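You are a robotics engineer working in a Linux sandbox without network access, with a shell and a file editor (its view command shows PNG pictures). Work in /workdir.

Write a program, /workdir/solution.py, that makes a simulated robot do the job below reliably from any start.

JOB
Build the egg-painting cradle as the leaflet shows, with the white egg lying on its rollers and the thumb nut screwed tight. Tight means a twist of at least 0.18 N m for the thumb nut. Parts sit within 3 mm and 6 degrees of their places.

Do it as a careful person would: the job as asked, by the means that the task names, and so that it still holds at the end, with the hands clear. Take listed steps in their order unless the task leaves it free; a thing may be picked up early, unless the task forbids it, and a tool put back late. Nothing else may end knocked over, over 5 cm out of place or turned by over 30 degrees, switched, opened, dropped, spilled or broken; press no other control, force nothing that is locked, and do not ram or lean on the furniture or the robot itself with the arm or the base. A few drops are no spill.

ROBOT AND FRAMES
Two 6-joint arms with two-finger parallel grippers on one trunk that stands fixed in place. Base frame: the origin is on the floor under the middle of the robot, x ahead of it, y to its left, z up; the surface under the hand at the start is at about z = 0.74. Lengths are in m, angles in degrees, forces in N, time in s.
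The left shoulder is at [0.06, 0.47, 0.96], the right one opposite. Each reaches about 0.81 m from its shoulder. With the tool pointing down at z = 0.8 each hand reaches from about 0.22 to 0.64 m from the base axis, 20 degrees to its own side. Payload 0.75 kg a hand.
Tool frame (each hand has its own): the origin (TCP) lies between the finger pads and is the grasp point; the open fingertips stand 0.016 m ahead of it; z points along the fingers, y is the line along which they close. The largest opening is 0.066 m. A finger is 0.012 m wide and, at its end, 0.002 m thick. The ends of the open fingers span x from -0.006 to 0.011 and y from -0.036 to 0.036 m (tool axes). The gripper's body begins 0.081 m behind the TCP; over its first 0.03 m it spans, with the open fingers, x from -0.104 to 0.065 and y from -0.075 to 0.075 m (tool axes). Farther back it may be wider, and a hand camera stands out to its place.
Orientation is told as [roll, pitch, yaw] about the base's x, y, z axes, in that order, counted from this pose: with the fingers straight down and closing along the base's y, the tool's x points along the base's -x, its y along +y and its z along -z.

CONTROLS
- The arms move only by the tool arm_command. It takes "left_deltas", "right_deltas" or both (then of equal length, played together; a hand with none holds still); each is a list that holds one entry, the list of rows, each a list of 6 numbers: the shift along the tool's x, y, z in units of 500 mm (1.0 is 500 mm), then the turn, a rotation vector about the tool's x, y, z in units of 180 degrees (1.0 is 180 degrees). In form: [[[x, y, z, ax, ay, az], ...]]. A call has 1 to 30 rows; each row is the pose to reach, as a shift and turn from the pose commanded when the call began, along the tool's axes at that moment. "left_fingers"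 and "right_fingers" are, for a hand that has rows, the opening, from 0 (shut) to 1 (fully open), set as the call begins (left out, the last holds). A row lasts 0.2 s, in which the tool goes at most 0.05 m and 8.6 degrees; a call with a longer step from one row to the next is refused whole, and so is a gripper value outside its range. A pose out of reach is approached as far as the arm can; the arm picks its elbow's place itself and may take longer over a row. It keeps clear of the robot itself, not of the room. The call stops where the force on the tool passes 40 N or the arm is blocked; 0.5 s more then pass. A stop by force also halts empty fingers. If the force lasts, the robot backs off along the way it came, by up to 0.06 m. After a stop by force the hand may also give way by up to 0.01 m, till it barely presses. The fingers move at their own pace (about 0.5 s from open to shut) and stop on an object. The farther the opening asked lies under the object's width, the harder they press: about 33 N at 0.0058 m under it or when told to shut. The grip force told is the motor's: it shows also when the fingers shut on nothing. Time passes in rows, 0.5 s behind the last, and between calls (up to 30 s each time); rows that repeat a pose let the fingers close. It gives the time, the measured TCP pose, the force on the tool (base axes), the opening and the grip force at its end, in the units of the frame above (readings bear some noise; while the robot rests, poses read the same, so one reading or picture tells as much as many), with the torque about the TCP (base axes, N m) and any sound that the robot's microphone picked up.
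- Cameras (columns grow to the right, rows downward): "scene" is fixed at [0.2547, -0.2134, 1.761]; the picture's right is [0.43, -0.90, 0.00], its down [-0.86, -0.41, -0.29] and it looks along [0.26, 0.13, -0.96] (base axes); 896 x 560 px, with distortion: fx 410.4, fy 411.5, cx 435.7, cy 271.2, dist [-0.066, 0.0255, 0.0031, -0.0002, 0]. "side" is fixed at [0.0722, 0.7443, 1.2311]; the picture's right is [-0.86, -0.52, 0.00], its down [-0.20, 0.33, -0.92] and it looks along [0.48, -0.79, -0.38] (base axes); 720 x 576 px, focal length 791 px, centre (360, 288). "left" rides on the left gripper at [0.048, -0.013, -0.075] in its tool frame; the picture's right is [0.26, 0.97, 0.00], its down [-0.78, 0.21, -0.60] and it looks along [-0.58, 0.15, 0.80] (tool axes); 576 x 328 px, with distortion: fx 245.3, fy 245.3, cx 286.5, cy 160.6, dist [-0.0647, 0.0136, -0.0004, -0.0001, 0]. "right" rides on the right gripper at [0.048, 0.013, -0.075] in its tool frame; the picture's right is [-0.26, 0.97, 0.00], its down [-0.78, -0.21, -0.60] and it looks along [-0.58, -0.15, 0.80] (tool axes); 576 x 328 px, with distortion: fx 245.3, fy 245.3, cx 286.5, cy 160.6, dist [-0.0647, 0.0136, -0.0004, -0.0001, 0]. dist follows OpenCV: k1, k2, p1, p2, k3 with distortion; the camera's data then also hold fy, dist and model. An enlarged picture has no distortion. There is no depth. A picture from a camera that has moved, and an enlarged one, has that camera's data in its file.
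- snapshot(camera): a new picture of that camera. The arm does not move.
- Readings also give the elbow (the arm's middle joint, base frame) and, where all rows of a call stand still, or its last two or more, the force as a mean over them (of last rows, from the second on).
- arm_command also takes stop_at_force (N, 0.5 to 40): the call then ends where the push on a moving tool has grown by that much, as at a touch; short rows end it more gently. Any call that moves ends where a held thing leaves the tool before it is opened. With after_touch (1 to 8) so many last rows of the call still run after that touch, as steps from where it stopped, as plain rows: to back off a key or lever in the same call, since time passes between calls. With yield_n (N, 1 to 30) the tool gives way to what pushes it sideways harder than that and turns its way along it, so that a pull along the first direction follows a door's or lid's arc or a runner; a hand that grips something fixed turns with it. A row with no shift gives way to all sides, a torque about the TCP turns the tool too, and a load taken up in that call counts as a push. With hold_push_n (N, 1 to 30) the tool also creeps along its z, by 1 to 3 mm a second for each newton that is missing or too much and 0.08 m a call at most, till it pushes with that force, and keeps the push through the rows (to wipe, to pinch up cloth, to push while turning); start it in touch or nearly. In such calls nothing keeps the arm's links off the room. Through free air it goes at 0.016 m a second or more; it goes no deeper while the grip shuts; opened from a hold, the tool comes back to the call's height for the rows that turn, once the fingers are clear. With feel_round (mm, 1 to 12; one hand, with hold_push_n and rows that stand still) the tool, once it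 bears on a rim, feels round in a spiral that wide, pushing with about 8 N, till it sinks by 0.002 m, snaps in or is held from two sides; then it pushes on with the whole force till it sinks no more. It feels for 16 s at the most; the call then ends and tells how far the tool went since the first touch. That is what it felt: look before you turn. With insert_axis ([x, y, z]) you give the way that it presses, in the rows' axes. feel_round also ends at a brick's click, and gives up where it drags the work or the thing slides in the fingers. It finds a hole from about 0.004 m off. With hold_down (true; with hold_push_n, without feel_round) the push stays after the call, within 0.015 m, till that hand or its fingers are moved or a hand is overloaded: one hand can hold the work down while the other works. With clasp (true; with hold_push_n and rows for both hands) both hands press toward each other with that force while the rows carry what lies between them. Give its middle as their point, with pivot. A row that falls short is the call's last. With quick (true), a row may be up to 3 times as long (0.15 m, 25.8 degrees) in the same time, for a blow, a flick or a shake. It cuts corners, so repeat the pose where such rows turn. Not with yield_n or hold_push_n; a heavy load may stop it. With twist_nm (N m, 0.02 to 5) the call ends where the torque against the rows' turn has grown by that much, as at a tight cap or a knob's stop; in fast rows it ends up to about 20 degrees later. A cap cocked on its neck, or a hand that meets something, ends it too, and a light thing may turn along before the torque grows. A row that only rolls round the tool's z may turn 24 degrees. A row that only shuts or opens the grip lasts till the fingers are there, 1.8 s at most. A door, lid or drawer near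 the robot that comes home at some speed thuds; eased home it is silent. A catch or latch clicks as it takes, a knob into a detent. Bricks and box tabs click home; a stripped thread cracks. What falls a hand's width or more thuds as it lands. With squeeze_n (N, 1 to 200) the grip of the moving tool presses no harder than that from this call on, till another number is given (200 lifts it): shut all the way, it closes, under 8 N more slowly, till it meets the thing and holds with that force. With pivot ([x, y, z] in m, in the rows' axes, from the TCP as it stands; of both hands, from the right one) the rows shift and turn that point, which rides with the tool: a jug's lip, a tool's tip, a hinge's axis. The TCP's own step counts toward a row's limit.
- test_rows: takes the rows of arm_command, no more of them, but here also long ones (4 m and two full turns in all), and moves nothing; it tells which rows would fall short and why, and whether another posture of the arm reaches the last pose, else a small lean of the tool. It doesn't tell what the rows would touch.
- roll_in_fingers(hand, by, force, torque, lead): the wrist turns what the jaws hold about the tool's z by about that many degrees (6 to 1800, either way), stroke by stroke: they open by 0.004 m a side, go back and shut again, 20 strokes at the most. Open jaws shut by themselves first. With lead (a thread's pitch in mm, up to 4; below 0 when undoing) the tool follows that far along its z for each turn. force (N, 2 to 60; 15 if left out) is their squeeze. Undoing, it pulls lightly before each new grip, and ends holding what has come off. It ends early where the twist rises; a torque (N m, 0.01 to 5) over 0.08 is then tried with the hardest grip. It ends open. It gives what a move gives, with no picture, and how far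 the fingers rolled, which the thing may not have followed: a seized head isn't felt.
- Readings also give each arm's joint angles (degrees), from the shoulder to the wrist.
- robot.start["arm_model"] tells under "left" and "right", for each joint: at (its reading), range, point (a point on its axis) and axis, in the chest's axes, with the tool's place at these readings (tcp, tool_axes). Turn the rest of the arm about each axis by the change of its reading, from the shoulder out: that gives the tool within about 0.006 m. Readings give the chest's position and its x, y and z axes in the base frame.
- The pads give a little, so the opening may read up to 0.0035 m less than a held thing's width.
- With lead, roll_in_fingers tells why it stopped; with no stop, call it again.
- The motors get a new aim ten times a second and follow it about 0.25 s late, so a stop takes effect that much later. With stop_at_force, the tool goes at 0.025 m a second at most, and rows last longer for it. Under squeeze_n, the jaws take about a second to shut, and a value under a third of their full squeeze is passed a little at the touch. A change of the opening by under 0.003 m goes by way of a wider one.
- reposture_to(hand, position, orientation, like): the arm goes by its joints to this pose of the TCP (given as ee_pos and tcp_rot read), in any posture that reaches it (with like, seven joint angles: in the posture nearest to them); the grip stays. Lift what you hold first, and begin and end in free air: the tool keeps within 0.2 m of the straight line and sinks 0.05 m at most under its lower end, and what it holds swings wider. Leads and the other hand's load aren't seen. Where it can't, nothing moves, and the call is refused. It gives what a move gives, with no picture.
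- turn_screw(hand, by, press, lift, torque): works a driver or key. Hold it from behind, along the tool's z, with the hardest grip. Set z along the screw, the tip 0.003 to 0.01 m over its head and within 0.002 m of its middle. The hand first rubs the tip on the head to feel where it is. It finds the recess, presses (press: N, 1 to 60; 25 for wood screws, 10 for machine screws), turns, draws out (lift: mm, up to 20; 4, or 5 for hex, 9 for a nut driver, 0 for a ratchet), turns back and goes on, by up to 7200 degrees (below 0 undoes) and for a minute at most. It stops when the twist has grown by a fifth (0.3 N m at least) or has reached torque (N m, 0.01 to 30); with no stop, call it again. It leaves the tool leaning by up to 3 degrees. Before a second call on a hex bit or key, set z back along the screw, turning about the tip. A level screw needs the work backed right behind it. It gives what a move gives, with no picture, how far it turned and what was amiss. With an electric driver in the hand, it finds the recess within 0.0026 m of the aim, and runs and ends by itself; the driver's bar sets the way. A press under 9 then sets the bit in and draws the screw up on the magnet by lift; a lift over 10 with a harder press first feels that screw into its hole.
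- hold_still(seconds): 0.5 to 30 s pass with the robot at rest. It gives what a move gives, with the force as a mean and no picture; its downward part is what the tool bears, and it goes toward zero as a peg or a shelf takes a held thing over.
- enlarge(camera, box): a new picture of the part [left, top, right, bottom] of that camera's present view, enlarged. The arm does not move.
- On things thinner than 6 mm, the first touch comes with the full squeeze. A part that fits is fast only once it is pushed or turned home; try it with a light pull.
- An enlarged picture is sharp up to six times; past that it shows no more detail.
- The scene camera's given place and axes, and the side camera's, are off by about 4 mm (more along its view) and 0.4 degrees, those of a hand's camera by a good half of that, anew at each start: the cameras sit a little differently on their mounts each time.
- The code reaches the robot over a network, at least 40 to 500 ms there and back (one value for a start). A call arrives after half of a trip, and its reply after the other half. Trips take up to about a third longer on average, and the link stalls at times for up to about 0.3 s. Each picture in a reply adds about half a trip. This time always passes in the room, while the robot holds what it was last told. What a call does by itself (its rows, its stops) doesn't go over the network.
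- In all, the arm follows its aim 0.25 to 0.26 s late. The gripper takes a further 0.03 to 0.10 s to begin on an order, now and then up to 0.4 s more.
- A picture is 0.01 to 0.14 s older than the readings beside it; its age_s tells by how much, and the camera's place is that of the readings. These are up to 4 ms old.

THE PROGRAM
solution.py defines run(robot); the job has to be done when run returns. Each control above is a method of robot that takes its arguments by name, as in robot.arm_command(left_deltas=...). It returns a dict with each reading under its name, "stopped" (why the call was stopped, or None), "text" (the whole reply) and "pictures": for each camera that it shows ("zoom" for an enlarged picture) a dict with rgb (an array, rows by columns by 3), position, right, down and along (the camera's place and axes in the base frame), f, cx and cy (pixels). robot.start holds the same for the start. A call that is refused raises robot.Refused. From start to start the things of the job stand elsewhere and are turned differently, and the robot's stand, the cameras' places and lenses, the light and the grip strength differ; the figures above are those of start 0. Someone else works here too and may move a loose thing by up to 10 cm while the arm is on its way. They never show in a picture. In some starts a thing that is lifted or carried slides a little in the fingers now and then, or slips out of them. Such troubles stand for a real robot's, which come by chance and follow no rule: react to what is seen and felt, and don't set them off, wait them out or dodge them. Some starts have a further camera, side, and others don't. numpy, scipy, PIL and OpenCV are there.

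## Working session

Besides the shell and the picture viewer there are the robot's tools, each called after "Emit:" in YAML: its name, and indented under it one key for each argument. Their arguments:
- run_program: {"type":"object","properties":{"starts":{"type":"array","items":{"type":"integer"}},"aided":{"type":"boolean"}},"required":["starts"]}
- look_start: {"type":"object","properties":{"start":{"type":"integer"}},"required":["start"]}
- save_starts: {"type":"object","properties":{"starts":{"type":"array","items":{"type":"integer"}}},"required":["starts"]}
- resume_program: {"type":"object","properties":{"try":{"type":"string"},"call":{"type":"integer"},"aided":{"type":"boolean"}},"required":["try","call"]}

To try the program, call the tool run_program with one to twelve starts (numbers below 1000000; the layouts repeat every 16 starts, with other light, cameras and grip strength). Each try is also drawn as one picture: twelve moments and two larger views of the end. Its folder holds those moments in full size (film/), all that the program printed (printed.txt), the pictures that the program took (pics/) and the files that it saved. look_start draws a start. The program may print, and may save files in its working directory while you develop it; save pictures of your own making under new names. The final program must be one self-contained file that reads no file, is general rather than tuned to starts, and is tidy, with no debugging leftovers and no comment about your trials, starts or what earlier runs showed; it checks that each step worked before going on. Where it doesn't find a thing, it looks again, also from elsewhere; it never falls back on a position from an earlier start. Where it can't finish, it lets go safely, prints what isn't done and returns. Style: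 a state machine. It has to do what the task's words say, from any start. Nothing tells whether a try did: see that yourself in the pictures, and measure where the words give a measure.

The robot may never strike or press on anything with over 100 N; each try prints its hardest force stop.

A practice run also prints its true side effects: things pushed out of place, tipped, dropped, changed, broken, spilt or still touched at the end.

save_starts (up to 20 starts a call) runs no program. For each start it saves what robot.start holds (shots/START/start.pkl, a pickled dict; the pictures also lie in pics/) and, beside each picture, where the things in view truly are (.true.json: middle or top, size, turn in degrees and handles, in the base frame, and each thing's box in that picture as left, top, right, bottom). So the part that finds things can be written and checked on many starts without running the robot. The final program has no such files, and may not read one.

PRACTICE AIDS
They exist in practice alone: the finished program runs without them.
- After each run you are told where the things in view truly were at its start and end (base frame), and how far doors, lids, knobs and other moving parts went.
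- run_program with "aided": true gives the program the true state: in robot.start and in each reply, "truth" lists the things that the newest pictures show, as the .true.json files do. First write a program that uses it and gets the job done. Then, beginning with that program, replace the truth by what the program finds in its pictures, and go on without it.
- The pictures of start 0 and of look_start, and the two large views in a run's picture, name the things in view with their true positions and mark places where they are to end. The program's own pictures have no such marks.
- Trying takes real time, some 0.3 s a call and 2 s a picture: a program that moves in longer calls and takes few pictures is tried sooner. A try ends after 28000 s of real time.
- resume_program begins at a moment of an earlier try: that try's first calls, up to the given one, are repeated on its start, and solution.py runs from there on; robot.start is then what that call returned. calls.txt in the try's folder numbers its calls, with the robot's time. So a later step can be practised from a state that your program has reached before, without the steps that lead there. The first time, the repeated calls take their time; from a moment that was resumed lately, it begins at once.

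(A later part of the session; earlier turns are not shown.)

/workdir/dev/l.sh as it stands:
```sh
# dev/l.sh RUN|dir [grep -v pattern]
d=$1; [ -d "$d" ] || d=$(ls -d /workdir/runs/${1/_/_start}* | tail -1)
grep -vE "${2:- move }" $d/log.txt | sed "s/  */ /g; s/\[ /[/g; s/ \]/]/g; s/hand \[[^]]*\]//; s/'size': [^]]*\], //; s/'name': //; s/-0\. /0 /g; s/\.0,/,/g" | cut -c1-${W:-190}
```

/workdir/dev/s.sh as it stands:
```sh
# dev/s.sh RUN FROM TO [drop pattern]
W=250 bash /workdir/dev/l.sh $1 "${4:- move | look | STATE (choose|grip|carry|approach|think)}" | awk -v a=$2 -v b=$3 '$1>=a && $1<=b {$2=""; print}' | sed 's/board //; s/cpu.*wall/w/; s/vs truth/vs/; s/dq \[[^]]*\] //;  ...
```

View /tmp/m.png

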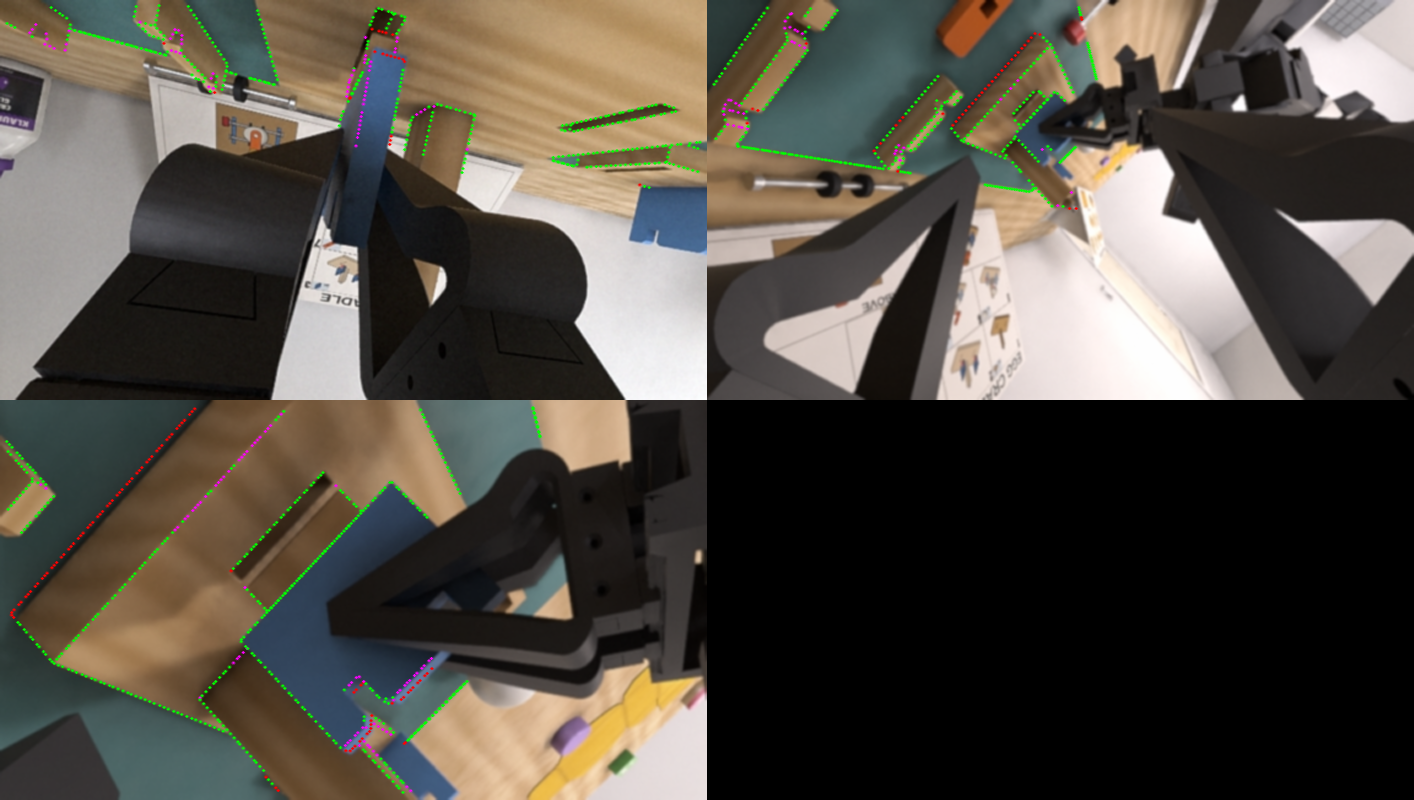

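```bash
cd /workdir && bash dev/s.sh 020_37 107 160 'STATE (choose|grip|carry|approach|think)| look ' | sed 's/ F .*//'; echo; bash dev/s.sh 020_50 395 560 'STATE (choose|grip|carry|approach|think)| move ' | sed 's/look right//; s/vs.*//'; bash dev/s.sh 020_50 1020 1060 ' move '
```

```text
107 move right err [-1.4 -1.0 -1.4]
107 STATE enter right plate w 180
108 move right err [-0.5 0.7 0.0]
112 off [-0.4 0.8 15.7] 0.3 w 6.8 vs [3.6 16.9 -1.2] -90
113 move right err [-0.5 -0.5 -0.9]
114 move right err [0.7 0.4 0.9]
115 move right err [-1.0 -0.1 -0.7]
116 move right err [-0.2 -0.5 -0.4]
117 move right err [0.1 0.9 0.8]
118 move right err [0.2 0.2 1.7]
118 STATE lower right plate w 193
119 move right err [0.8 0.7 3.1]
120 move right err [0.8 0.7 5.9]
121 move right err [1.6 1.7 8.7]
122 move right err [1.9 1.8 11.6]
123 move right err [2.0 1.8 12.7]
127 off [0.9 1.2 10.6] 0.5 w 6.8 vs [3.6 17.2 -0.3] 270
127 TROUBLE it isn't down in its place
127 STATE recover right plate w 207
128 move right err [1.6 0.2 0.0]
132 refit right plate 0.76/0/822.9 0.73/0/822.9 0.73/0/822.9 0.48/90/821.0 0.32/90/820.9 0.13/34/814.2 0.12/53/826.6
132 off [2.2 0.8 39.9] 0.2 w 6.8 vs [3.7 16.7 -1.0] -90
133 move left err [0.0 0.2 -1.8]
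134 move right err [-0.5 0.6 -0.5]
135 move left err [-0.0 0.4 1.8]
139 off [0.5 0.4 34.2] 0.8 w 6.8 vs [4.1 16.3 -0.8] -90
140 move right err [1.0 0.0 1.5]
140 STATE enter right plate w 236
141 move right err [-0.8 -0.3 -0.0]
145 off [-0.8 -0.7 10.8] 0.6 w 6.8 vs [3.4 17.1 -1.1] -90
146 move right err [0.3 0.4 1.3]
147 move right err [-1.8 -1.0 -1.2]
148 move right err [-0.1 -1.2 0.2]
149 move right err [-0.7 1.1 0.0]
150 move right err [-0.4 -0.1 -0.4]
151 move right err [0.6 0.8 2.6]
152 move right err [0.3 -1.0 -0.2]
156 off [0.4 -0.9 15.9] 0.3 w 6.8 vs [3.8 16.9 -1.0] -90
157 move right err [-0.8 0.9 -0.3]
158 move right err [-0.0 -0.5 0.0]
159 move right err [0.2 0.1 1.3]
160 move right err [0.1 0.4 1.9]
160 STATE lower right plate w 262

399  0.8 base 0.8 [0.1 -0.0 0.0] plain roller 0.8 [1.8 0.0 0.4 0.1 0.2 0.0]
399 off [2.0 0.9 30.3] 0.5 w 4.7 
400 STATE enter plain roller w 546
405  0.8 base 0.8 [0.0 0.0 -0.] plain roller 0.8 [-0.1 -0.3 -1.0 -0.3 -0.1 0.0]
405 off [-0.8 -1.0 14.3] 0.3 w 4.7 
411 STATE lower plain roller w 557
420  0.8 base 0.9 [0.0 -0.1 0.0] plain roller 0.7 [-0.1 -0.1 -0.1 -0.5 0.0 0.0]
420 off [0.4 2.7 0.7] 0.5 w 4.7 
420 STATE release plain roller w 567
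428  0.8 base 0.7 [-0.0 0.0 -0.0] plain roller 0.7 [-0.5 -0.4 -3.1 -0.0 0. 0.0]
428 off [0.0 3.1 0.7] 0.3 w 14.8 
428 TROUBLE it doesn't sit right
428 STATE recover plain roller w 576
428 STATE survey plain roller w 576
434 found [494.2 37.2 740.] ('thumb nut', [380, -177, 753.0]) ('pen guide', [439, -123, 752.0]) ('egg', [502, 314, 771.0]) ('drive roller', [527, -153
434 STATE locate plain roller w 592
438 look left 0.7 base 0.8 [-0.1 -0.4 -0.0] plain roller 0.2 [-0.3 -1.3 1.5 -4.2 0.0 -0.3]
441 look left 0.7 base 0.8 [-0.0 0.0 -0.0] plain roller 0.6 [0.1 -3.1 27.3 -5.1 0.0 -0.2]
441 off [0.0 3.1 2.0] 0.5 w 65.9 
441 refit plain roller 0.68/0/805.1 0.66/0/805.1
441 plan 2.1 left [-56. 47. 72. 46. 47. 96.] w 34 [0. 0. -1.] [2. 0. 63.]
445 look left 0.8 base 0.9 [0.5 -0.0 0.1] plain roller 0.7 [0.5 0.0 -0.1 -0.1 0. 0.1]
445 off [-0.0 3.2 1.8] 0.6 w 48.0 
448 shut 32.8 32.5 err [0.5 0.2 -1.0]
451 look left 0.8 base 0.9 [0.0 -0.0 0.] plain roller 0.8 [0.0 -0.5 0.0 -0.1 0.0 -0.0]
451 off [0.0 2.8 31.3] 0.7 w 32.8 
459 look left 0.9 base 0.8 [-0.1 -0.0 -0.0] plain roller 0.7 [0.1 -1.0 0.1 0.1 -0.1 -0.0]
459 off [-0.9 0.0 33.4] 0.2 w 32.8 
460 STATE enter plain roller w 631
465 look left 0.9 base 0.8 [-0.0 0.0 -0.0] plain roller 0.7 [-0.0 0.5 -1.1 0.0 0.1 -0.0]
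465 off [0.6 -0.3 14.6] 0.2 w 32.8 
468 STATE lower plain roller w 639
476 look left 0.8 base 0.8 [-0.3 -0.0 0.0] plain roller 0.7 [-0.4 -0.1 0.4 0.0 -0.1 0.0]
476 off [0.3 -1.3 1.0] 0.3 w 32.8 
476 STATE release plain roller w 651
484 look left 0.9 base 0.9 [0.2 0.0 0.0] plain roller 0.7 [0.3 0.3 -0.3 0.2 0 0.0]
484 off [0.1 -1.1 1.0] 0.2 w 42.9 
484 STATE locate drive roller w 659
490  0.9 base 0.6 [0.1 0.2 -0.0] drive roller 0.7 [-0.0 0.6 6.0 1.6 0. -0.1]
490 off [64.4 -189.6 -40.1] 0.6 w 65.9 
490 refit drive roller 0.72/0/762.9 0.51/180/762.9
490 plan 1.7 right [37. 49. 70. -9. 52. -48.] w 6 [0. 0. -1.] [-32. 0. 63.]
494  0.9 base 0.8 [0.1 0.0 -0.0] drive roller 0.7 [0.1 -0.1 0.3 0.1 0. 0.0]
494 off [64.5 -190.0 -39.7] 0.7 w 19.5 
499 shut 4.7 32.9 err [-0.1 -0.2 -2.6]
502  0.9 base 0.9 [0.1 0.1 -0.0] drive roller 0.7 [0.8 0.4 -0.4 -0.6 -0.0 0.0]
502 off [65.5 -189.3 -9.0] 1.1 w 4.7 
509  0.9 base 0.9 [-0.6 -0.3 0.0] drive roller 0.7 [-0.1 1.2 0.4 -0.5 -0.1 0.0]
509 off [0.3 -0.8 35.2] 0.5 w 4.7 
510 STATE enter drive roller w 696
515  0.9 base 0.8 [-0.0 0.1 0.] drive roller 0.7 [0.4 -0.2 -0.2 -0.0 0.0 -0.1]
515 off [-1.1 -1.3 16.7] 0.3 w 4.7 
521 STATE lower drive roller w 708
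530  0.9 base 0.7 [0.1 0.2 0.0] drive roller 0.5 [0.8 0.7 0.3 -0.2 -0.1 -0.3]
530 off [0.5 2.7 2.6] 0.2 w 4.7 
530 TROUBLE it isn't down in its place
530 STATE recover drive roller w 720
535 refit drive roller 0.67/0/834.1 0.66/0/833.7 0.40/6/836.5 0.10/47/827.0 0.06/50/835.3 0.05/66/830.2 0.04/76/834.8
535  0.9 base 0.7 [0.0 -0.2 -0.0] drive roller 0.7 [0.4 -0.3 -1.1 -0.2 0.1 0.0]
535 off [-0.0 2.6 30.6] 0.2 w 4.7 
542  0.9 base 0.7 [-0.0 0.1 0.] drive roller 0.7 [1.2 -0.4 0.1 -0.1 -0.0 -0.0]
542 off [0.8 -1.4 31.7] 0.3 w 4.7 
543 STATE enter drive roller w 744
548  0.9 base 0.8 [-0.1 -0.1 -0.0] drive roller 0.7 [-1.0 0.3 -1.9 2.5 -0.0 2.1]
548 off [-2.0 -1.2 10.4] 3.1 w 4.7 
551 STATE lower drive roller w 754
559  0.9 base 0.8 [-0.0 0.1 -0.0] drive roller 0.5 [0.3 -0.0 1.0 -0.2 -0.1 -0.1]
559 off [0.3 1.1 2.2] 0.2 w 4.7 
559 STATE release drive roller w 763
1022 stroke 2155.0 [-0.0 -0.0 0.3 0.3 0.3] drift [0.7 -0.7 -5.9] 2.3 [0.522, 0.027, 0.8] -85.0
1022 STATE inspect thumb nut w 2088
1035 look left 0.6 base 0.2 [-0.5 0.8 -1.5] thumb nut 0.7 [-0.3 0.8 0.1 -0.1 -0.2 0.]
1035 off [0.1 0.8 -5.4] 0.3 w 65.9 vs [5.8 8.5 0.4] 87
1035 final [-2.1 2. 0.9] 2.6 [1.3 1.7 1.4] 1.9 [0.2 0.5 1.5] 1.9 [-0.3 1.4 2.0] 1.8 [-0.3 1.3 0.1] 2.8 [0.0 0.9 0.5] 0.4 [0.1 0.8 -5.4] 0.3
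1035 STATE leave thumb nut w 2114
```

```bash
cd /workdir && for r in 37 44 50; do echo == $r; W=200 bash dev/s.sh 020_$r 440 1100 ' move | look |shut | STATE (choose|grip|carry|approach|think)' | grep -A200 'STATE enter thumb' | sed 's/stroke //; s/drift//' | awk '{n++; if ($0 ~ /[a-zA-Z]/ || n%4==0) print}'; done; for r in 37 44 50; do grep stroke runs/020_start$r/log.txt | sed 's/drift.*//; s/.*stroke//; s/  */ /g; s/\.[0-9]* \[/[/; s/0\././g' | tr -d '\n'; echo; done
```

```text
== 37
517 STATE enter thumb nut w 807
523 off [-1.3 0.5 4.8] 0.4 w 25.2 vs [4.0 16.9 -0.2] -25
528 STATE lower thumb nut w 824
533 off [0.2 0.2 0.1] 0.3 w 25.2 vs [3.7 17.6 0.0] -24
534 STATE release thumb nut w 839
542 off [0.2 0.2 0.0] 0.1 w 36.2 vs [4.4 16.7 -0.0] -24
542 STATE steady thumb nut w 850
551 screwing right [0. 0.5 -0.8] [33. 42. 63. 32. 57. -72.] [2.1, -1.1, 8.9]
595 360.0 [0.0 0.0 -0.1]  [-1.5 0.4 -1.] 0.3 [0.523, -0.069, 0.8] 23.0
642 720.0 [0.0 -0.0 -0.0]  [-0.8 1.3 -2.] 0.9 [0.524, -0.069, 0.8] 23.0
684 1080.0 [0 -0.0 -0.0]  [-0.5 1.0 -3.] 0.8 [0.523, -0.07, 0.8] 22.0
729 1440.0 [-0.0 -0.0 -0.0]  [-1.1 0.1 -4.] -0.2 [0.523, -0.071, 0.8] 22.0
771 1800.0 [-0.0 0.0 -0.0]  [-0.8 0.3 -5.] -0.6 [0.522, -0.071, 0.8] 22.0
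810 2130.0 [0.1 0.2]  [-0.2 1.1 -5.9] -0.2 [0.522, -0.072, 0.8] 63.0
810 STATE tighten thumb nut w 1899
818 STATE inspect thumb nut w 1921
831 off [0.0 0.1 -5.4] 0.5 w 65.6 vs [4.6 17.8 0.4] -63
831 final [-0.0 0.4 1.2] 0.5 [-0.4 0.2 1.1] 0.5 [-0.1 0.1 0.6] 0.1 [-0.6 -0.0 0.8] 0.2 [-0.3 1.7 0.7] 2.4 [-0.0 0.3 0.3] 0.4 [0.0 0.1 -5.4] 0.5
831 STATE leave thumb nut w 1947
== 44
450 STATE enter thumb nut w 748
456 off [0.3 -0.4 6.4] 0.6 w 26.4 vs [0.4 -0.7 0.3] -33
468 off [1.0 3.2 12.6] 1.1 w 25.2 vs [0.4 -1.2 -0.4] -21
473 STATE lower thumb nut w 787
478 off [0.6 0.1 1.4] 1.0 w 25.2 vs [0.8 -0.6 -0.7] -21
479 STATE release thumb nut w 807
486 off [0.1 0.1 0.0] 0.5 w 36.0 vs [0.0 -0.7 -0.0] -21
486 STATE steady thumb nut w 815
496 screwing right [0.2 0.7 -0.6] [32. 57. 41. 39. 45. -55.] [9.5, -6.5, 11.3]
528 150.0 [-0.1 0.0 -0.0]  [-0.1 0.5 -0.4] -0.7 [0.621, -0.02, 0.8] -93.0
565 350.0 [-0.0 -0.1 -0.0]  [1.4 2.1 -0.9] 0.3 [0.622, -0.02, 0.8] 88.0
607 550.0 [-0.0 -0.0 0.1]  [2.0 2.1 -1.5] 0.7 [0.623, -0.02, 0.8] -93.0
615 STATE tighten thumb nut w 1207
644 683.3 [-0.1 0.0 -0.0]  [2.0 2.0 -1.9] 0.7 [0.623, -0.02, 0.8] 132.0
690 883.3 [-0.0 -0.1 0.0]  [3.2 1.5 -2.4] 0.6 [0.623, -0.021, 0.8] -47.0
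699 STATE tighten thumb nut w 1534
730 1016.6 [-0.1 0.0 -0.0]  [3.3 1.4 -2.8] 0.9 [0.623, -0.022, 0.8] 178.0
738 STATE tighten thumb nut w 1667
756 STATE inspect thumb nut w 1741
769 off [-0.0 0.2 -2.6] 0.2 w 66.0 vs [1.9 0.3 0.2] -89
769 TROUBLE it isn't screwed down yet
769 STATE recover thumb nut w 1771
769 STATE survey thumb nut w 1771
774 found [590.6 -23.8 740.]
774 STATE steady thumb nut w 1786
780 screwing right [0.3 0.6 -0.6] [34. 56. 42. 29. 41. -42.] [2.7, -3.9, 10.3]
790 1150.0 [0.1 0.0 0.0]  [-0.2 0.8 -0.1] 1.3 [0.623, -0.021, 0.8] 35.0
826 1350.0 [0.0 -0.1 -0.0]  [0.4 2.9 -0.6] 2.3 [0.625, -0.019, 0.8] -145.0
862 1550.0 [0.0 0.0 0.0]  [3.0 5.2 -1.2] 3.7 [0.626, -0.019, 0.8] 36.0
907 1750.0 [0.0 -0.1 -0.0]  [3.0 5.2 -1.8] 4.0 [0.627, -0.019, 0.8] -144.0
952 1950.0 [0.1 -0.0 0.0]  [3.7 5.5 -2.3] 4.4 [0.627, -0.02, 0.8] 37.0
994 2150.0 [0.0 -0.0 -0.1]  [2.8 3.3 -2.9] 3.3 [0.627, -0.022, 0.8] -144.0
1033 2333.3 [0.1 0.3]  [3.2 1.8 -3.2] 3.2 [0.626, -0.023, 0.8] 56.0
1033 STATE tighten thumb nut w 2740
1049 STATE inspect thumb nut w 2786
1061 off [0.0 0.1 -5.7] 0.2 w 66.0 vs [0.4 0.3 0.1] -46
1061 final [-0.1 0.1 1.3] 0.3 [-0.1 -0.0 1.1] 0.5 [0.1 0.8 0.9] 0.3 [-0.7 0.3 1.3] 0.2 [-0.0 1.5 0.4] 3.0 [0.0 0.1 0.2] 0.6 [0.0 0.1 -5.7] 0.2
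1061 STATE leave thumb nut w 2810
== 50
707 STATE enter thumb nut w 976
712 off [-0.3 0.1 4.4] 0.2 w 26.1 vs [5.2 7.4 0.3] 122
723 off [-0.4 0.8 4.2] 0.3 w 25.0 vs [4.9 7.5 0.1] 115
729 STATE lower thumb nut w 1007
733 off [0.6 1.0 0.6] 0.4 w 25.0 vs [5.3 7.9 0.5] 114
734 STATE release thumb nut w 1020
742 off [0.0 0.9 0.4] 0.3 w 35.9 vs [5.5 8.4 0.3] 115
742 STATE steady thumb nut w 1028
753 screwing left [0.6 0 -0.7] [-53. 46. 57. 40. 58. -70.] [6.8, 6.8, 8.8]
785 270.0 [-0.1 0.0 -0.0]  [-1.3 -1.7 -0.7] 0.8 [0.521, 0.026, 0.8] -7.0
831 630.0 [-0.0 0 -0.1]  [-0.9 -2.4 -1.7] 0.7 [0.521, 0.026, 0.8] -19.0
872 990.0 [-0.0 -0.0 -0.0]  [-0.7 -2. -2.7] 2.0 [0.521, 0.027, 0.8] -21.0
916 1350.0 [-0.1 -0.1 -0.0]  [-0.2 -1.6 -3.7] 2.1 [0.52, 0.028, 0.8] -20.0
957 1710.0 [-0.1 -0.1 -0.1]  [-1.2 0.7 -4.7] 4.0 [0.52, 0.029, 0.8] -19.0
1000 2070.0 [-0.0 -0.1 -0.]  [0.3 -0.4 -5.7] 2.9 [0.521, 0.028, 0.8] -19.0
1009 STATE tighten thumb nut w 2057
1022 STATE inspect thumb nut w 2088
1035 off [0.1 0.8 -5.4] 0.3 w 65.9 vs [5.8 8.5 0.4] 87
1035 final [-2.1 2. 0.9] 2.6 [1.3 1.7 1.4] 1.9 [0.2 0.5 1.5] 1.9 [-0.3 1.4 2.0] 1.8 [-0.3 1.3 0.1] 2.8 [0.0 0.9 0.5] 0.4 [0.1 0.8 -5.4] 0.3
1035 STATE leave thumb nut w 2114
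 90[.05 .09 . ]  180[ .07 .02 -.05]  270[-.1 .02 -.05]  360[ .06 .04 -.11]  450[-.03 -.02 -.05]  540[ .01 -.02 -.13]  630[-.02 .01 . ]  720[ .04 -.05 -.03]  810[ .02 -.03 -.16]  900[ .04 . -.1 ]  990[ .03 -.03 -.13]  1080[-. -.09 -.02]  1170[-.06 . -.09]  1260[-.11 -.07 -.08]  1350[ .01 -.02 -.05]  1440[-.03 -.06 -.02]  1530[ .02 -.07 -.1 ]  1620[-.01 -.01 -.02]  1710[-.02 -.08 -.04]  1800[-.05 .08 -.05]  1890[ .03 -. -.01]  1980[-.11 -.04 .05]  2070[ . -.04 -.04]  2130[.1 .25]  2140[.18 .42] 
 50[-.11 -.19 -.17]  100[-.02 . -.06]  150[-.1 .03 -.05]  200[-.11 -.14 -.11]  250[-.08 -.16 -.05]  300[-.09 .11 .01]  350[-.03 -.18 -.03]  400[-.06 .11 .06]  450[-.01 -.04 .1 ]  500[-.01 -.04 -.1 ]  550[-.03 -.09 .11]  583[-.07 .2 ]  633[-.02 .09 .11 .12 .07 .05 .12 .11 .08 .04]  683[-.15 .02 -.02]  733[-.1 -.1 -.09]  783[. .08 .06]  833[ .16 .11 -.19]  883[-.03 -.11 .06]  916[-.06 .19]  966[.11 .17 .06 .19 .02 .17 .12 .01 .16 .09]  1016[-.12 .08 -.07]  1050[-.04 .18]  1100[ .11 .21 .18 .02 .18 .16 .12 .02 .14 -.04]  1150[.14 .03 .06]  1200[-.1 -.04 -.02]  1250[-.1 -.14 -.15]  1300[-.09 -.02 -.08]  1350[ .04 -.18 -.05]  1400[-.25 -.07 .01]  1450[-.07 .12 .05]  1500[ .01 -.09 .02]  1550[.03 .01 .01]  1600[-.14 -.07 .14]  1650[-.11 -.17 -.05]  1700[ .09 -.05 -.04]  1750[ .05 -.14 -.09]  1800[ .14 .13 -.03]  1850[-.07 -.09 -.07]  1900[-.2 -.13 -.05]  1950[ .14 -.09 .03]  2000[-.01 .08 .01]  2050[-.08 -.04 -.04]  2100[ .11 .15 -.03]  2150[ .04 -.02 -.14]  2200[ .01 .1 -.02]  2250[-.08 .1 .08]  2300[.13 .13 .04]  2333[.11 .33]  2373[ .19 .16 -.01 -.12 -.27 .03 .25 .47] 
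 90[-.01 -.02 -.06]  180[-.07 -.01 -.08]  270[-.12 .01 -.02]  360[-.01 . .02]  450[-.04 .02 -.03]  540[ .07 . -.14]  630[-.07 -. -.12]  720[-.04 -.02 -.04]  810[ .05 -. -.01]  900[-.05 .05 -.21]  990[-.08 -.01 -.02]  1080[-.05 .02 -.04]  1170[-.05 -.13 -.01]  1260[-.08 -.12 -.02]  1350[-.13 -.18 -.03]  1440[-.11 -.07 -.18]  1530[ .01 .02 -.01]  1620[-.1 -.1 .05]  1710[-.12 -.17 -.15]  1800[-.1 -.11 -.05]  1890[-.12 -. -.02]  1980[ . -.09 -.05]  2070[-.08 -.13 -. ]  2130[-.12 .28]  2155[-.06 -.03 .3 .33 .39] 
```

```bash
cd /workdir && wc -l src/* && ls dev
```

```text
   19 src/00_head.py
  198 src/10_geometry.py
   92 src/20_shapes.py
  210 src/30_vision.py
  100 src/40_kinematics.py
  133 src/50_arm.py
   77 src/55_parts.py
   65 src/58_search.py
  139 src/60_bench.py
  173 src/70_planning.py
  395 src/80_builder.py
 1601 total
b.sh
ba.py
basic.py
build.py
exp.py
exp_all.py
exp_common.py
exp_plate.py
fake.py
geo.py
hooks.py
kin.py
l.sh
lib.py
mont.py
ov.py
pecks.py
plot.py
replay.py
s.sh
sim.py
sub.py
surv.py
truthinit.py
```

```bash
cd /workdir && cat src/80_builder.py
```

```text
# ---------------------------------------------------------------- the state machine

PATIENCE = 7
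TIGHT, AMPLY_TIGHT = 0.18, 0.33


class Builder:
    """Each state does one step, checks that it worked, and gives the next state."""

    def __init__(self, robot):
        self.robot, self.parts = robot, kit()
        self.arms = [Arm(robot, side) for side in ("left", "right")]
        self.bench = Bench(robot, self.arms)
        self.planner = Planner(self.bench)
        self.part, self.arm = self.parts[0], self.arms[0]
        self.plan = self.origin = self.place = self.hold = self.span = None
        self.setbacks = collections.Counter()
        self.calibrated, self.surveys, self.goes, self.turned, self.twist = False, 0, 0, 0, 0.0

    def run(self):
        state = self.survey
        while state:
            try:
                state = state()
            except (Trouble, self.robot.Refused) as trouble:
                print(f"{self.part.name}: {trouble}")
                self.setbacks[self.part] += 1
                excess = self.setbacks[self.part] - PATIENCE
                state = self.recover if excess < 3 else self.let_go if excess < 5 else self.report

    # ---- helpers

    @property
    def other(self):
        return self.arms[1 - self.arms.index(self.arm)]

    @property
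    def hopeless(self):
        return self.setbacks[self.part] > PATIENCE

    def seat(self, part):
        return Place(self.bench.base.T @ part.seat, part.depth, part.sweep)

    def go(self, arm, q):
        if self.bench.watcher is arm:
            self.bench.watcher = None
        if np.abs(q - arm.q).max() > 1:
            arm.follow(self.planner.path(arm, q), 0.8 if arm.held else 1.5)

    def park(self, *arms, inward=0):
        for arm in arms:
            self.go(arm, arm.parked + inward * arm.sign * np.eye(6)[0])

    def watch(self, arm, other_eye):
        """Brings the arm's camera to where it sees the part from another side than the other eye. False if it can't."""
        q = self.planner.watching_posture(arm, self.part, other_eye[:3, 3])
        if q is not None:
            self.go(arm, q)
            if arm.opening < FULL_OPENING:
                arm.set_fingers(FULL_OPENING)
            self.bench.watcher = arm
        return q is not None

    def see(self, doubt, variants=shift([0])):
        """Looks at the part, and if need be once more, with more doubt."""
        before = self.part.T
        for widening in (1, 2.5):
            fit = self.bench.look(self.arm, self.part, widening * doubt, variants)
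            if fit.share(self.part) > SEEN:
                break
            self.part.T = before
        else:
            raise Trouble("it isn't where it was")
        if fit.expected[self.bench.base] > 150 and fit.share(self.bench.base) < 0.25:
            raise Trouble("the base isn't where it was")
        return fit

    def see_held(self, swings=(0,)):
        """Looks at the part in the fingers, where it may have slid, or swung by about one of these angles."""
        T = self.arm.T @ shift(z=8 * MM)
        if self.arm.width < EMPTY:
            raise Trouble("it has slipped out")
        self.see(spread((3.5, 2, 3.5), (3, 5, 3), T[:3, :3]), inverse(self.part.T) @ T @ turn(Y, swings) @ inverse(T) @ self.part.T)

    def goal(self, height=0.0):
        """Where the part is to be, or that far above. Places are kept in the base's axes, since the base may slide."""
        return shift(z=height) @ self.bench.base.T @ self.place.T

    def tool_for(self, height):
        return self.goal(height) @ inverse(self.part.T) @ self.arm.T

    def height(self):
        return (self.part.T - self.goal())[2, 3]

    def wheel(self, axis, hold, start, end, drift=np.zeros(3)):
        """Turns the hand clockwise about the z of a pose, from one angle to another, and shifts it by drift a degree."""
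        angles = np.linspace(start, end, 2 + int(abs(end - start) / 4.5))[1:]
        poses = pose(np.outer(angles, drift)) @ axis @ turn(Z, -angles) @ hold
        self.arm.follow(self.arm.model.joints(poses), free=self.arm.opening > 0)

    def stroke(self, span, steps, enough):
        """Grips the nut, turns it step by step till the twist is enough, lets go and turns back. Gives the twists felt."""
        arm, nut, bench = self.arm, self.part, self.bench
        if bench.look(arm).share(bench.base, *bench.seated) < 0.25:
            raise Trouble("the cradle isn't where it was")
        arm.settle(nut.T @ self.hold, 4, 1.4)
        arm.set_fingers(0)
        if not arm.grips(28 * MM):
            raise Trouble("the fingers missed it")
        axis, twists = shift(z=(arm.T - nut.T @ self.hold)[2, 3]) @ nut.T, []
        homeward = np.clip(0.2 * (self.origin.T - nut.T)[:3, 3], -1.5 * MM, 1.5 * MM) * [1, 1, 0]
        for angle in np.linspace(0, span, steps + 1)[1:]:
            self.wheel(axis, self.hold, angle - span / steps, angle, homeward / span)
            twists.append(arm.twist())
            if twists[-1] > enough:
                break
        arm.ease()
        arm.set_fingers(NUT_OPENING)
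        self.turned += angle
        nut.T = shift(z=-min(PITCH * MM * angle / 360, nut.T[2, 3] - TABLE - NUT_HOME * MM)) @ nut.T
        self.wheel(shift(z=4 * MM) @ nut.T, self.hold, angle, 0)
        return twists

    # ---- finding things

    def survey(self):
        """Finds everything anew from above. The arms wait elsewhere each time, so as to hide something else."""
        bench = self.bench
        self.park(*self.arms, inward=25 * (self.surveys % 2))
        self.surveys += 1
        bench.known = list(bench.seated)
        views = bench.overview()
        bench.find_board(views)
        bench.find_parts(views, [part for part in self.parts if part not in bench.known])
        return self.choose if self.calibrated else self.calibrate

    def calibrate(self):
        """Lets each hand's camera see the board from several sides, to learn where the hand truly is."""
        board = self.bench.board
        for arm in self.arms:
            shares = []
            for q in self.planner.varied_outlooks(arm, apply(board.T, [-0.03, -0.1 * arm.sign, 0]), 6):
                self.go(arm, q)
                shares.append(self.bench.look(arm).share(board))
            self.park(arm)
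            if sum(share > 0.6 for share in shares) < 4:
                arm.model = Calibration(*arm.model.nominal)
                raise Trouble(f"the {arm.side} hand's camera doesn't find the board")
        self.calibrated = True
        return self.choose

    def choose(self):
        left = [part for part in self.parts if part not in self.bench.seated]
        self.part = (left + self.parts[-1:])[0]
        if self.hopeless:
            return self.leave
        if not left:
            return self.inspect if self.twist else self.steady
        return self.locate if self.part in self.bench.known else self.look_around

    def look_around(self):
        """Searches the table with the hands' cameras."""
        bench = self.bench
        for arm in self.arms:
            for x, y in ((0.35, 0.4), (0.6, 0.4), (0.6, 0.1), (0.35, 0.1)):
                for q in self.planner.varied_outlooks(arm, np.array([x, -y * arm.sign, TABLE]), 1):
                    arm.opening = FULL_OPENING
                    self.go(arm, q)
                    bench.find_parts(bench.look(arm).views, [part for part in self.parts if part not in bench.known])
                if self.part in bench.known:
                    return self.locate
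            self.park(arm)
        raise Trouble("it isn't to be found")

    def locate(self):
        """Gets the part's pose from above and, with the nearer hand that can, from the side."""
        for self.arm in sorted(self.arms, key=lambda arm: arm.sign * self.part.position[1]):
            self.park(self.other)
            if self.watch(self.arm, self.bench.scene):
                break
        part = self.part
        views = self.see(spread((4, 4, 7), (9, 9, 5)), part.variants).views
        self.bench.refit(views, [part], [part.T, part.T @ part.double], spread(1, 2))
        part.variants = shift([0])
        self.surveys = 0
        return self.think

    # ---- moving a part

    def think(self):
        part = self.part
        self.plan = self.planner.transfer(part, part.T, self.seat(part))
        if not self.plan:
            self.setbacks[part] += 1
            self.plan = self.planner.relay(part, self.seat(part))
        if not self.plan:
            raise Trouble("no hand can get at it")
        self.plan = self.plan._replace(place=self.plan.place.moved(inverse(self.bench.base.T)))
        return self.approach

    def approach(self):
        """Brings the open hand over the part, and makes sure that the part is still there."""
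        part, plan, self.arm = self.part, self.plan, self.plan.arm
        planned, self.hold = part.T, inverse(part.T) @ plan.pick
        self.park(self.other)
        self.arm.opening = plan.grip.opening
        self.go(self.arm, self.arm.model.joints(drawn_back(plan.pick, HOVER)))
        self.see(spread(2, 4))
        if part.is_at(planned, 6, 10):
            return self.grip
        self.setbacks[part] += 1
        return self.leave if self.hopeless else self.think

    def grip(self):
        part, arm, grip = self.part, self.arm, self.plan.grip
        T = part.T @ self.hold
        arm.settle(drawn_back(T, 9 * MM), 3, 0.3 * (grip.opening - grip.width) / MM)
        arm.settle(T, 3, 1.0)
        arm.set_fingers(0)
        if not arm.grips(grip.width):
            raise Trouble("the fingers missed it")
        arm.held, part.T, self.goes = part, T @ inverse(grip.T), 0
        self.origin = Place(part.T, part.depth if gap([part], [self.bench.board, self.bench.base]) < -3 * MM else 0.0)
        arm.line(shift(z=HOVER) @ arm.T)
        return self.carry

    def carry(self):
        """Takes the part over its place, or over another if it has swung so far in the fingers that the hand can't reach that.

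        The hand's own camera tells only of a gross swing; the fine measure is taken with the other hand's help.
        """
        part, arm = self.part, self.arm
        self.goes, believed = self.goes + 1, part.T
        self.see_held(range(-75, 76, 25) if self.goes > 1 else [0])
        if part.is_at(believed, 8, 12):
            part.T = believed
        hold = inverse(part.T) @ arm.T
        wanted = [] if self.goes > 2 or self.hopeless else [self.plan.place.moved(self.bench.base.T)]
        for place in itertools.chain(wanted, [self.origin], self.planner.resting_places(part)):
            T = self.planner.placing(arm, part, place, [hold], self.plan.grip.parting)[1]
            if T is not None:
                break
        else:
            return self.let_go
        self.place = place._replace(T=inverse(self.bench.base.T) @ T @ inverse(hold))
        self.park(self.other)
        self.go(arm, arm.model.joints(self.tool_for(place.depth + 22 * MM)))
        self.watch(self.other, arm.T @ arm.model.camera)
        self.see_held()
        arm.line(self.tool_for(place.depth + 12 * MM))
        return self.enter

    def enter(self):
        """Lines the part up just over its place and pecks at it, till it goes in."""
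        arm, depth = self.arm, self.place.depth
        for _ in range(6):
            arm.line(self.tool_for(depth + 4 * MM))
            self.see_held()
            arm.settle(self.tool_for(depth + 2.5 * MM), 4, 0.7)
            if not depth:
                return self.lower
            for height in (depth - 1 * MM, depth - 4 * MM):
                arm.line(self.tool_for(height), free=False)
            if self.height() < depth - min(1.8 * MM, depth / 2):
                return self.lower
        raise Trouble("it doesn't go in")

    def lower(self):
        for height in np.arange(-2 * MM, max(self.place.depth - 5 * MM, 2 * MM), 3 * MM)[::-1].tolist() + [-3 * MM]:
            if self.height() < (0.7 if height > -3 * MM else 1.5) * MM:
                break
            self.arm.line(self.tool_for(height), free=False)
        self.see_held()
        if not self.part.is_at(self.goal(), 3.5, 6):
            raise Trouble("it isn't down in its place")
        if self.place.sweep:
            self.wheel(self.goal(-2 * MM), inverse(self.goal()) @ self.arm.T, 0, self.place.sweep)
        return self.release

    def release(self):
        part, arm = self.part, self.arm
        arm.ease()
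        arm.held = None
        arm.set_fingers(max(self.plan.grip.parting, arm.width + 5 * MM))
        arm.line(drawn_back(arm.T, HOVER))
        self.see(spread(2, 4))
        if part.is_at(self.seat(part).T, 2.4, 4.8):
            self.bench.seated.append(part)
        elif part.at(self.goal()).is_at(self.seat(part).T, 1, 1):
            raise Trouble("it doesn't sit right")
        else:
            self.setbacks[part] += not part.is_at(self.bench.base.T @ self.plan.place.T, 20, 30)
        return self.choose

    # ---- screwing the nut down

    def steady(self):
        """One hand holds the loose base down; the other comes over the nut."""
        nut, bench = self.part, self.bench
        nut.T = shift(z=(nut.T - self.seat(nut).T)[2, 3]) @ self.seat(nut).T
        self.origin = Place(nut.T)
        self.park(*self.arms)
        self.arm, self.hold, self.span = self.planner.screwing(nut)
        swept = [body for T in nut.T @ turn(Z, np.linspace(-self.span, 0, 5)) @ self.hold for body in self.arm.bodies(T, NUT_OPENING)]
        T, helper = self.planner.pressing(self.other, swept), self.other
        if T is not None:
            helper.opening = 4 * MM
            self.go(helper, helper.model.joints(drawn_back(T, HOVER + 8 * MM)))
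            helper.line(shift(z=6 * MM) @ T)
            helper.press(T, 14)
        self.arm.opening = NUT_OPENING
        self.go(self.arm, self.arm.model.joints(drawn_back(nut.T @ self.hold, HOVER)))
        bench.look(self.arm)
        self.arm.line(shift(z=4 * MM) @ nut.T @ self.hold)
        return self.screw

    def screw(self):
        if self.turned > 1.5 * 360 * THREAD / PITCH:
            self.turned = 0
            return self.inspect
        return self.tighten if max(self.stroke(self.span, 3, TIGHT)) > TIGHT else self.screw

    def tighten(self):
        """A slow stroke with the hardest grip. One high reading might be friction, so it takes two, or an ample one."""
        twists = sorted(self.stroke(50, 10, AMPLY_TIGHT))
        if twists[-1] < AMPLY_TIGHT and twists[-2] < TIGHT:
            return self.screw
        self.twist = twists[-1]
        return self.inspect

    # ---- ending, and going wrong

    def clear(self):
        """Takes the empty hands off whatever they touch."""
        for arm in (self.arm, self.other):
            if not arm.held and gap(arm.bodies(arm.T, arm.width), self.bench.obstacles(), 15 * MM) < 15 * MM:
                if not arm.opening:
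                    arm.ease()
                    arm.set_fingers(arm.width + 10 * MM)
                arm.line(drawn_back(arm.T, HOVER + 10 * MM))

    def inspect(self):
        """Looks the finished cradle over from above and from both sides."""
        bench, nut = self.bench, self.part
        self.clear()
        self.park(self.other)
        self.watch(self.arm, bench.scene)
        self.watch(self.other, self.arm.T @ self.arm.model.camera)
        bench.seated.remove(nut)
        self.twist, twist = 0.0, self.twist
        views = self.see(spread((1, 1, 2), 1.5)).views
        if np.linalg.norm((nut.T - self.seat(nut).T)[:2, 3]) > 3 * MM:
            raise Trouble("it isn't on the stud")
        bench.seated.append(nut)
        if not twist or nut.position[2] > TABLE + (NUT_HOME + 2) * MM:
            raise Trouble("it isn't screwed down yet")
        self.twist = twist
        for part in self.parts[:-1]:
            if bench.refit(views, [part], [part.T], spread(1.5, 3))[0][0] < 0.25 or not part.is_at(self.seat(part).T, 3, 6):
                bench.seated.remove(part)
        return self.leave

    def recover(self):
        """Lifts a part that is still in the fingers for another go; else clears the hands and starts from a new survey."""
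        arm = self.arm
        if arm.held and arm.width > EMPTY:
            if gap([arm.held], self.bench.obstacles(arm.held), 15 * MM) < 15 * MM:
                arm.line(shift(z=HOVER) @ arm.T)
            return self.carry if self.goes < 3 else self.let_go
        arm.held = None
        self.clear()
        return self.leave if self.hopeless else self.survey

    def let_go(self):
        """Without relying on sight, takes a held part back to where the fingers shut on it, and opens them there."""
        arm = self.arm
        if arm.held:
            self.park(self.other)
            self.go(arm, arm.model.joints(shift(z=HOVER) @ self.origin.T @ self.hold))
            arm.line(self.origin.T @ self.hold, free=False)
            arm.held = None
        return self.recover

    def leave(self):
        self.park(*self.arms)
        return self.report

    def report(self):
        undone = [f"the {part.name} isn't in its place" for part in self.parts if part not in self.bench.seated]
        undone += ["the thumb nut isn't tight"] * (not self.twist)
        print("Not done: " + "; ".join(undone) if undone else f"Done: the cradle is built and its nut took {self.twist:.2f} N m.")


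def run(robot):
    Builder(robot).run()
```

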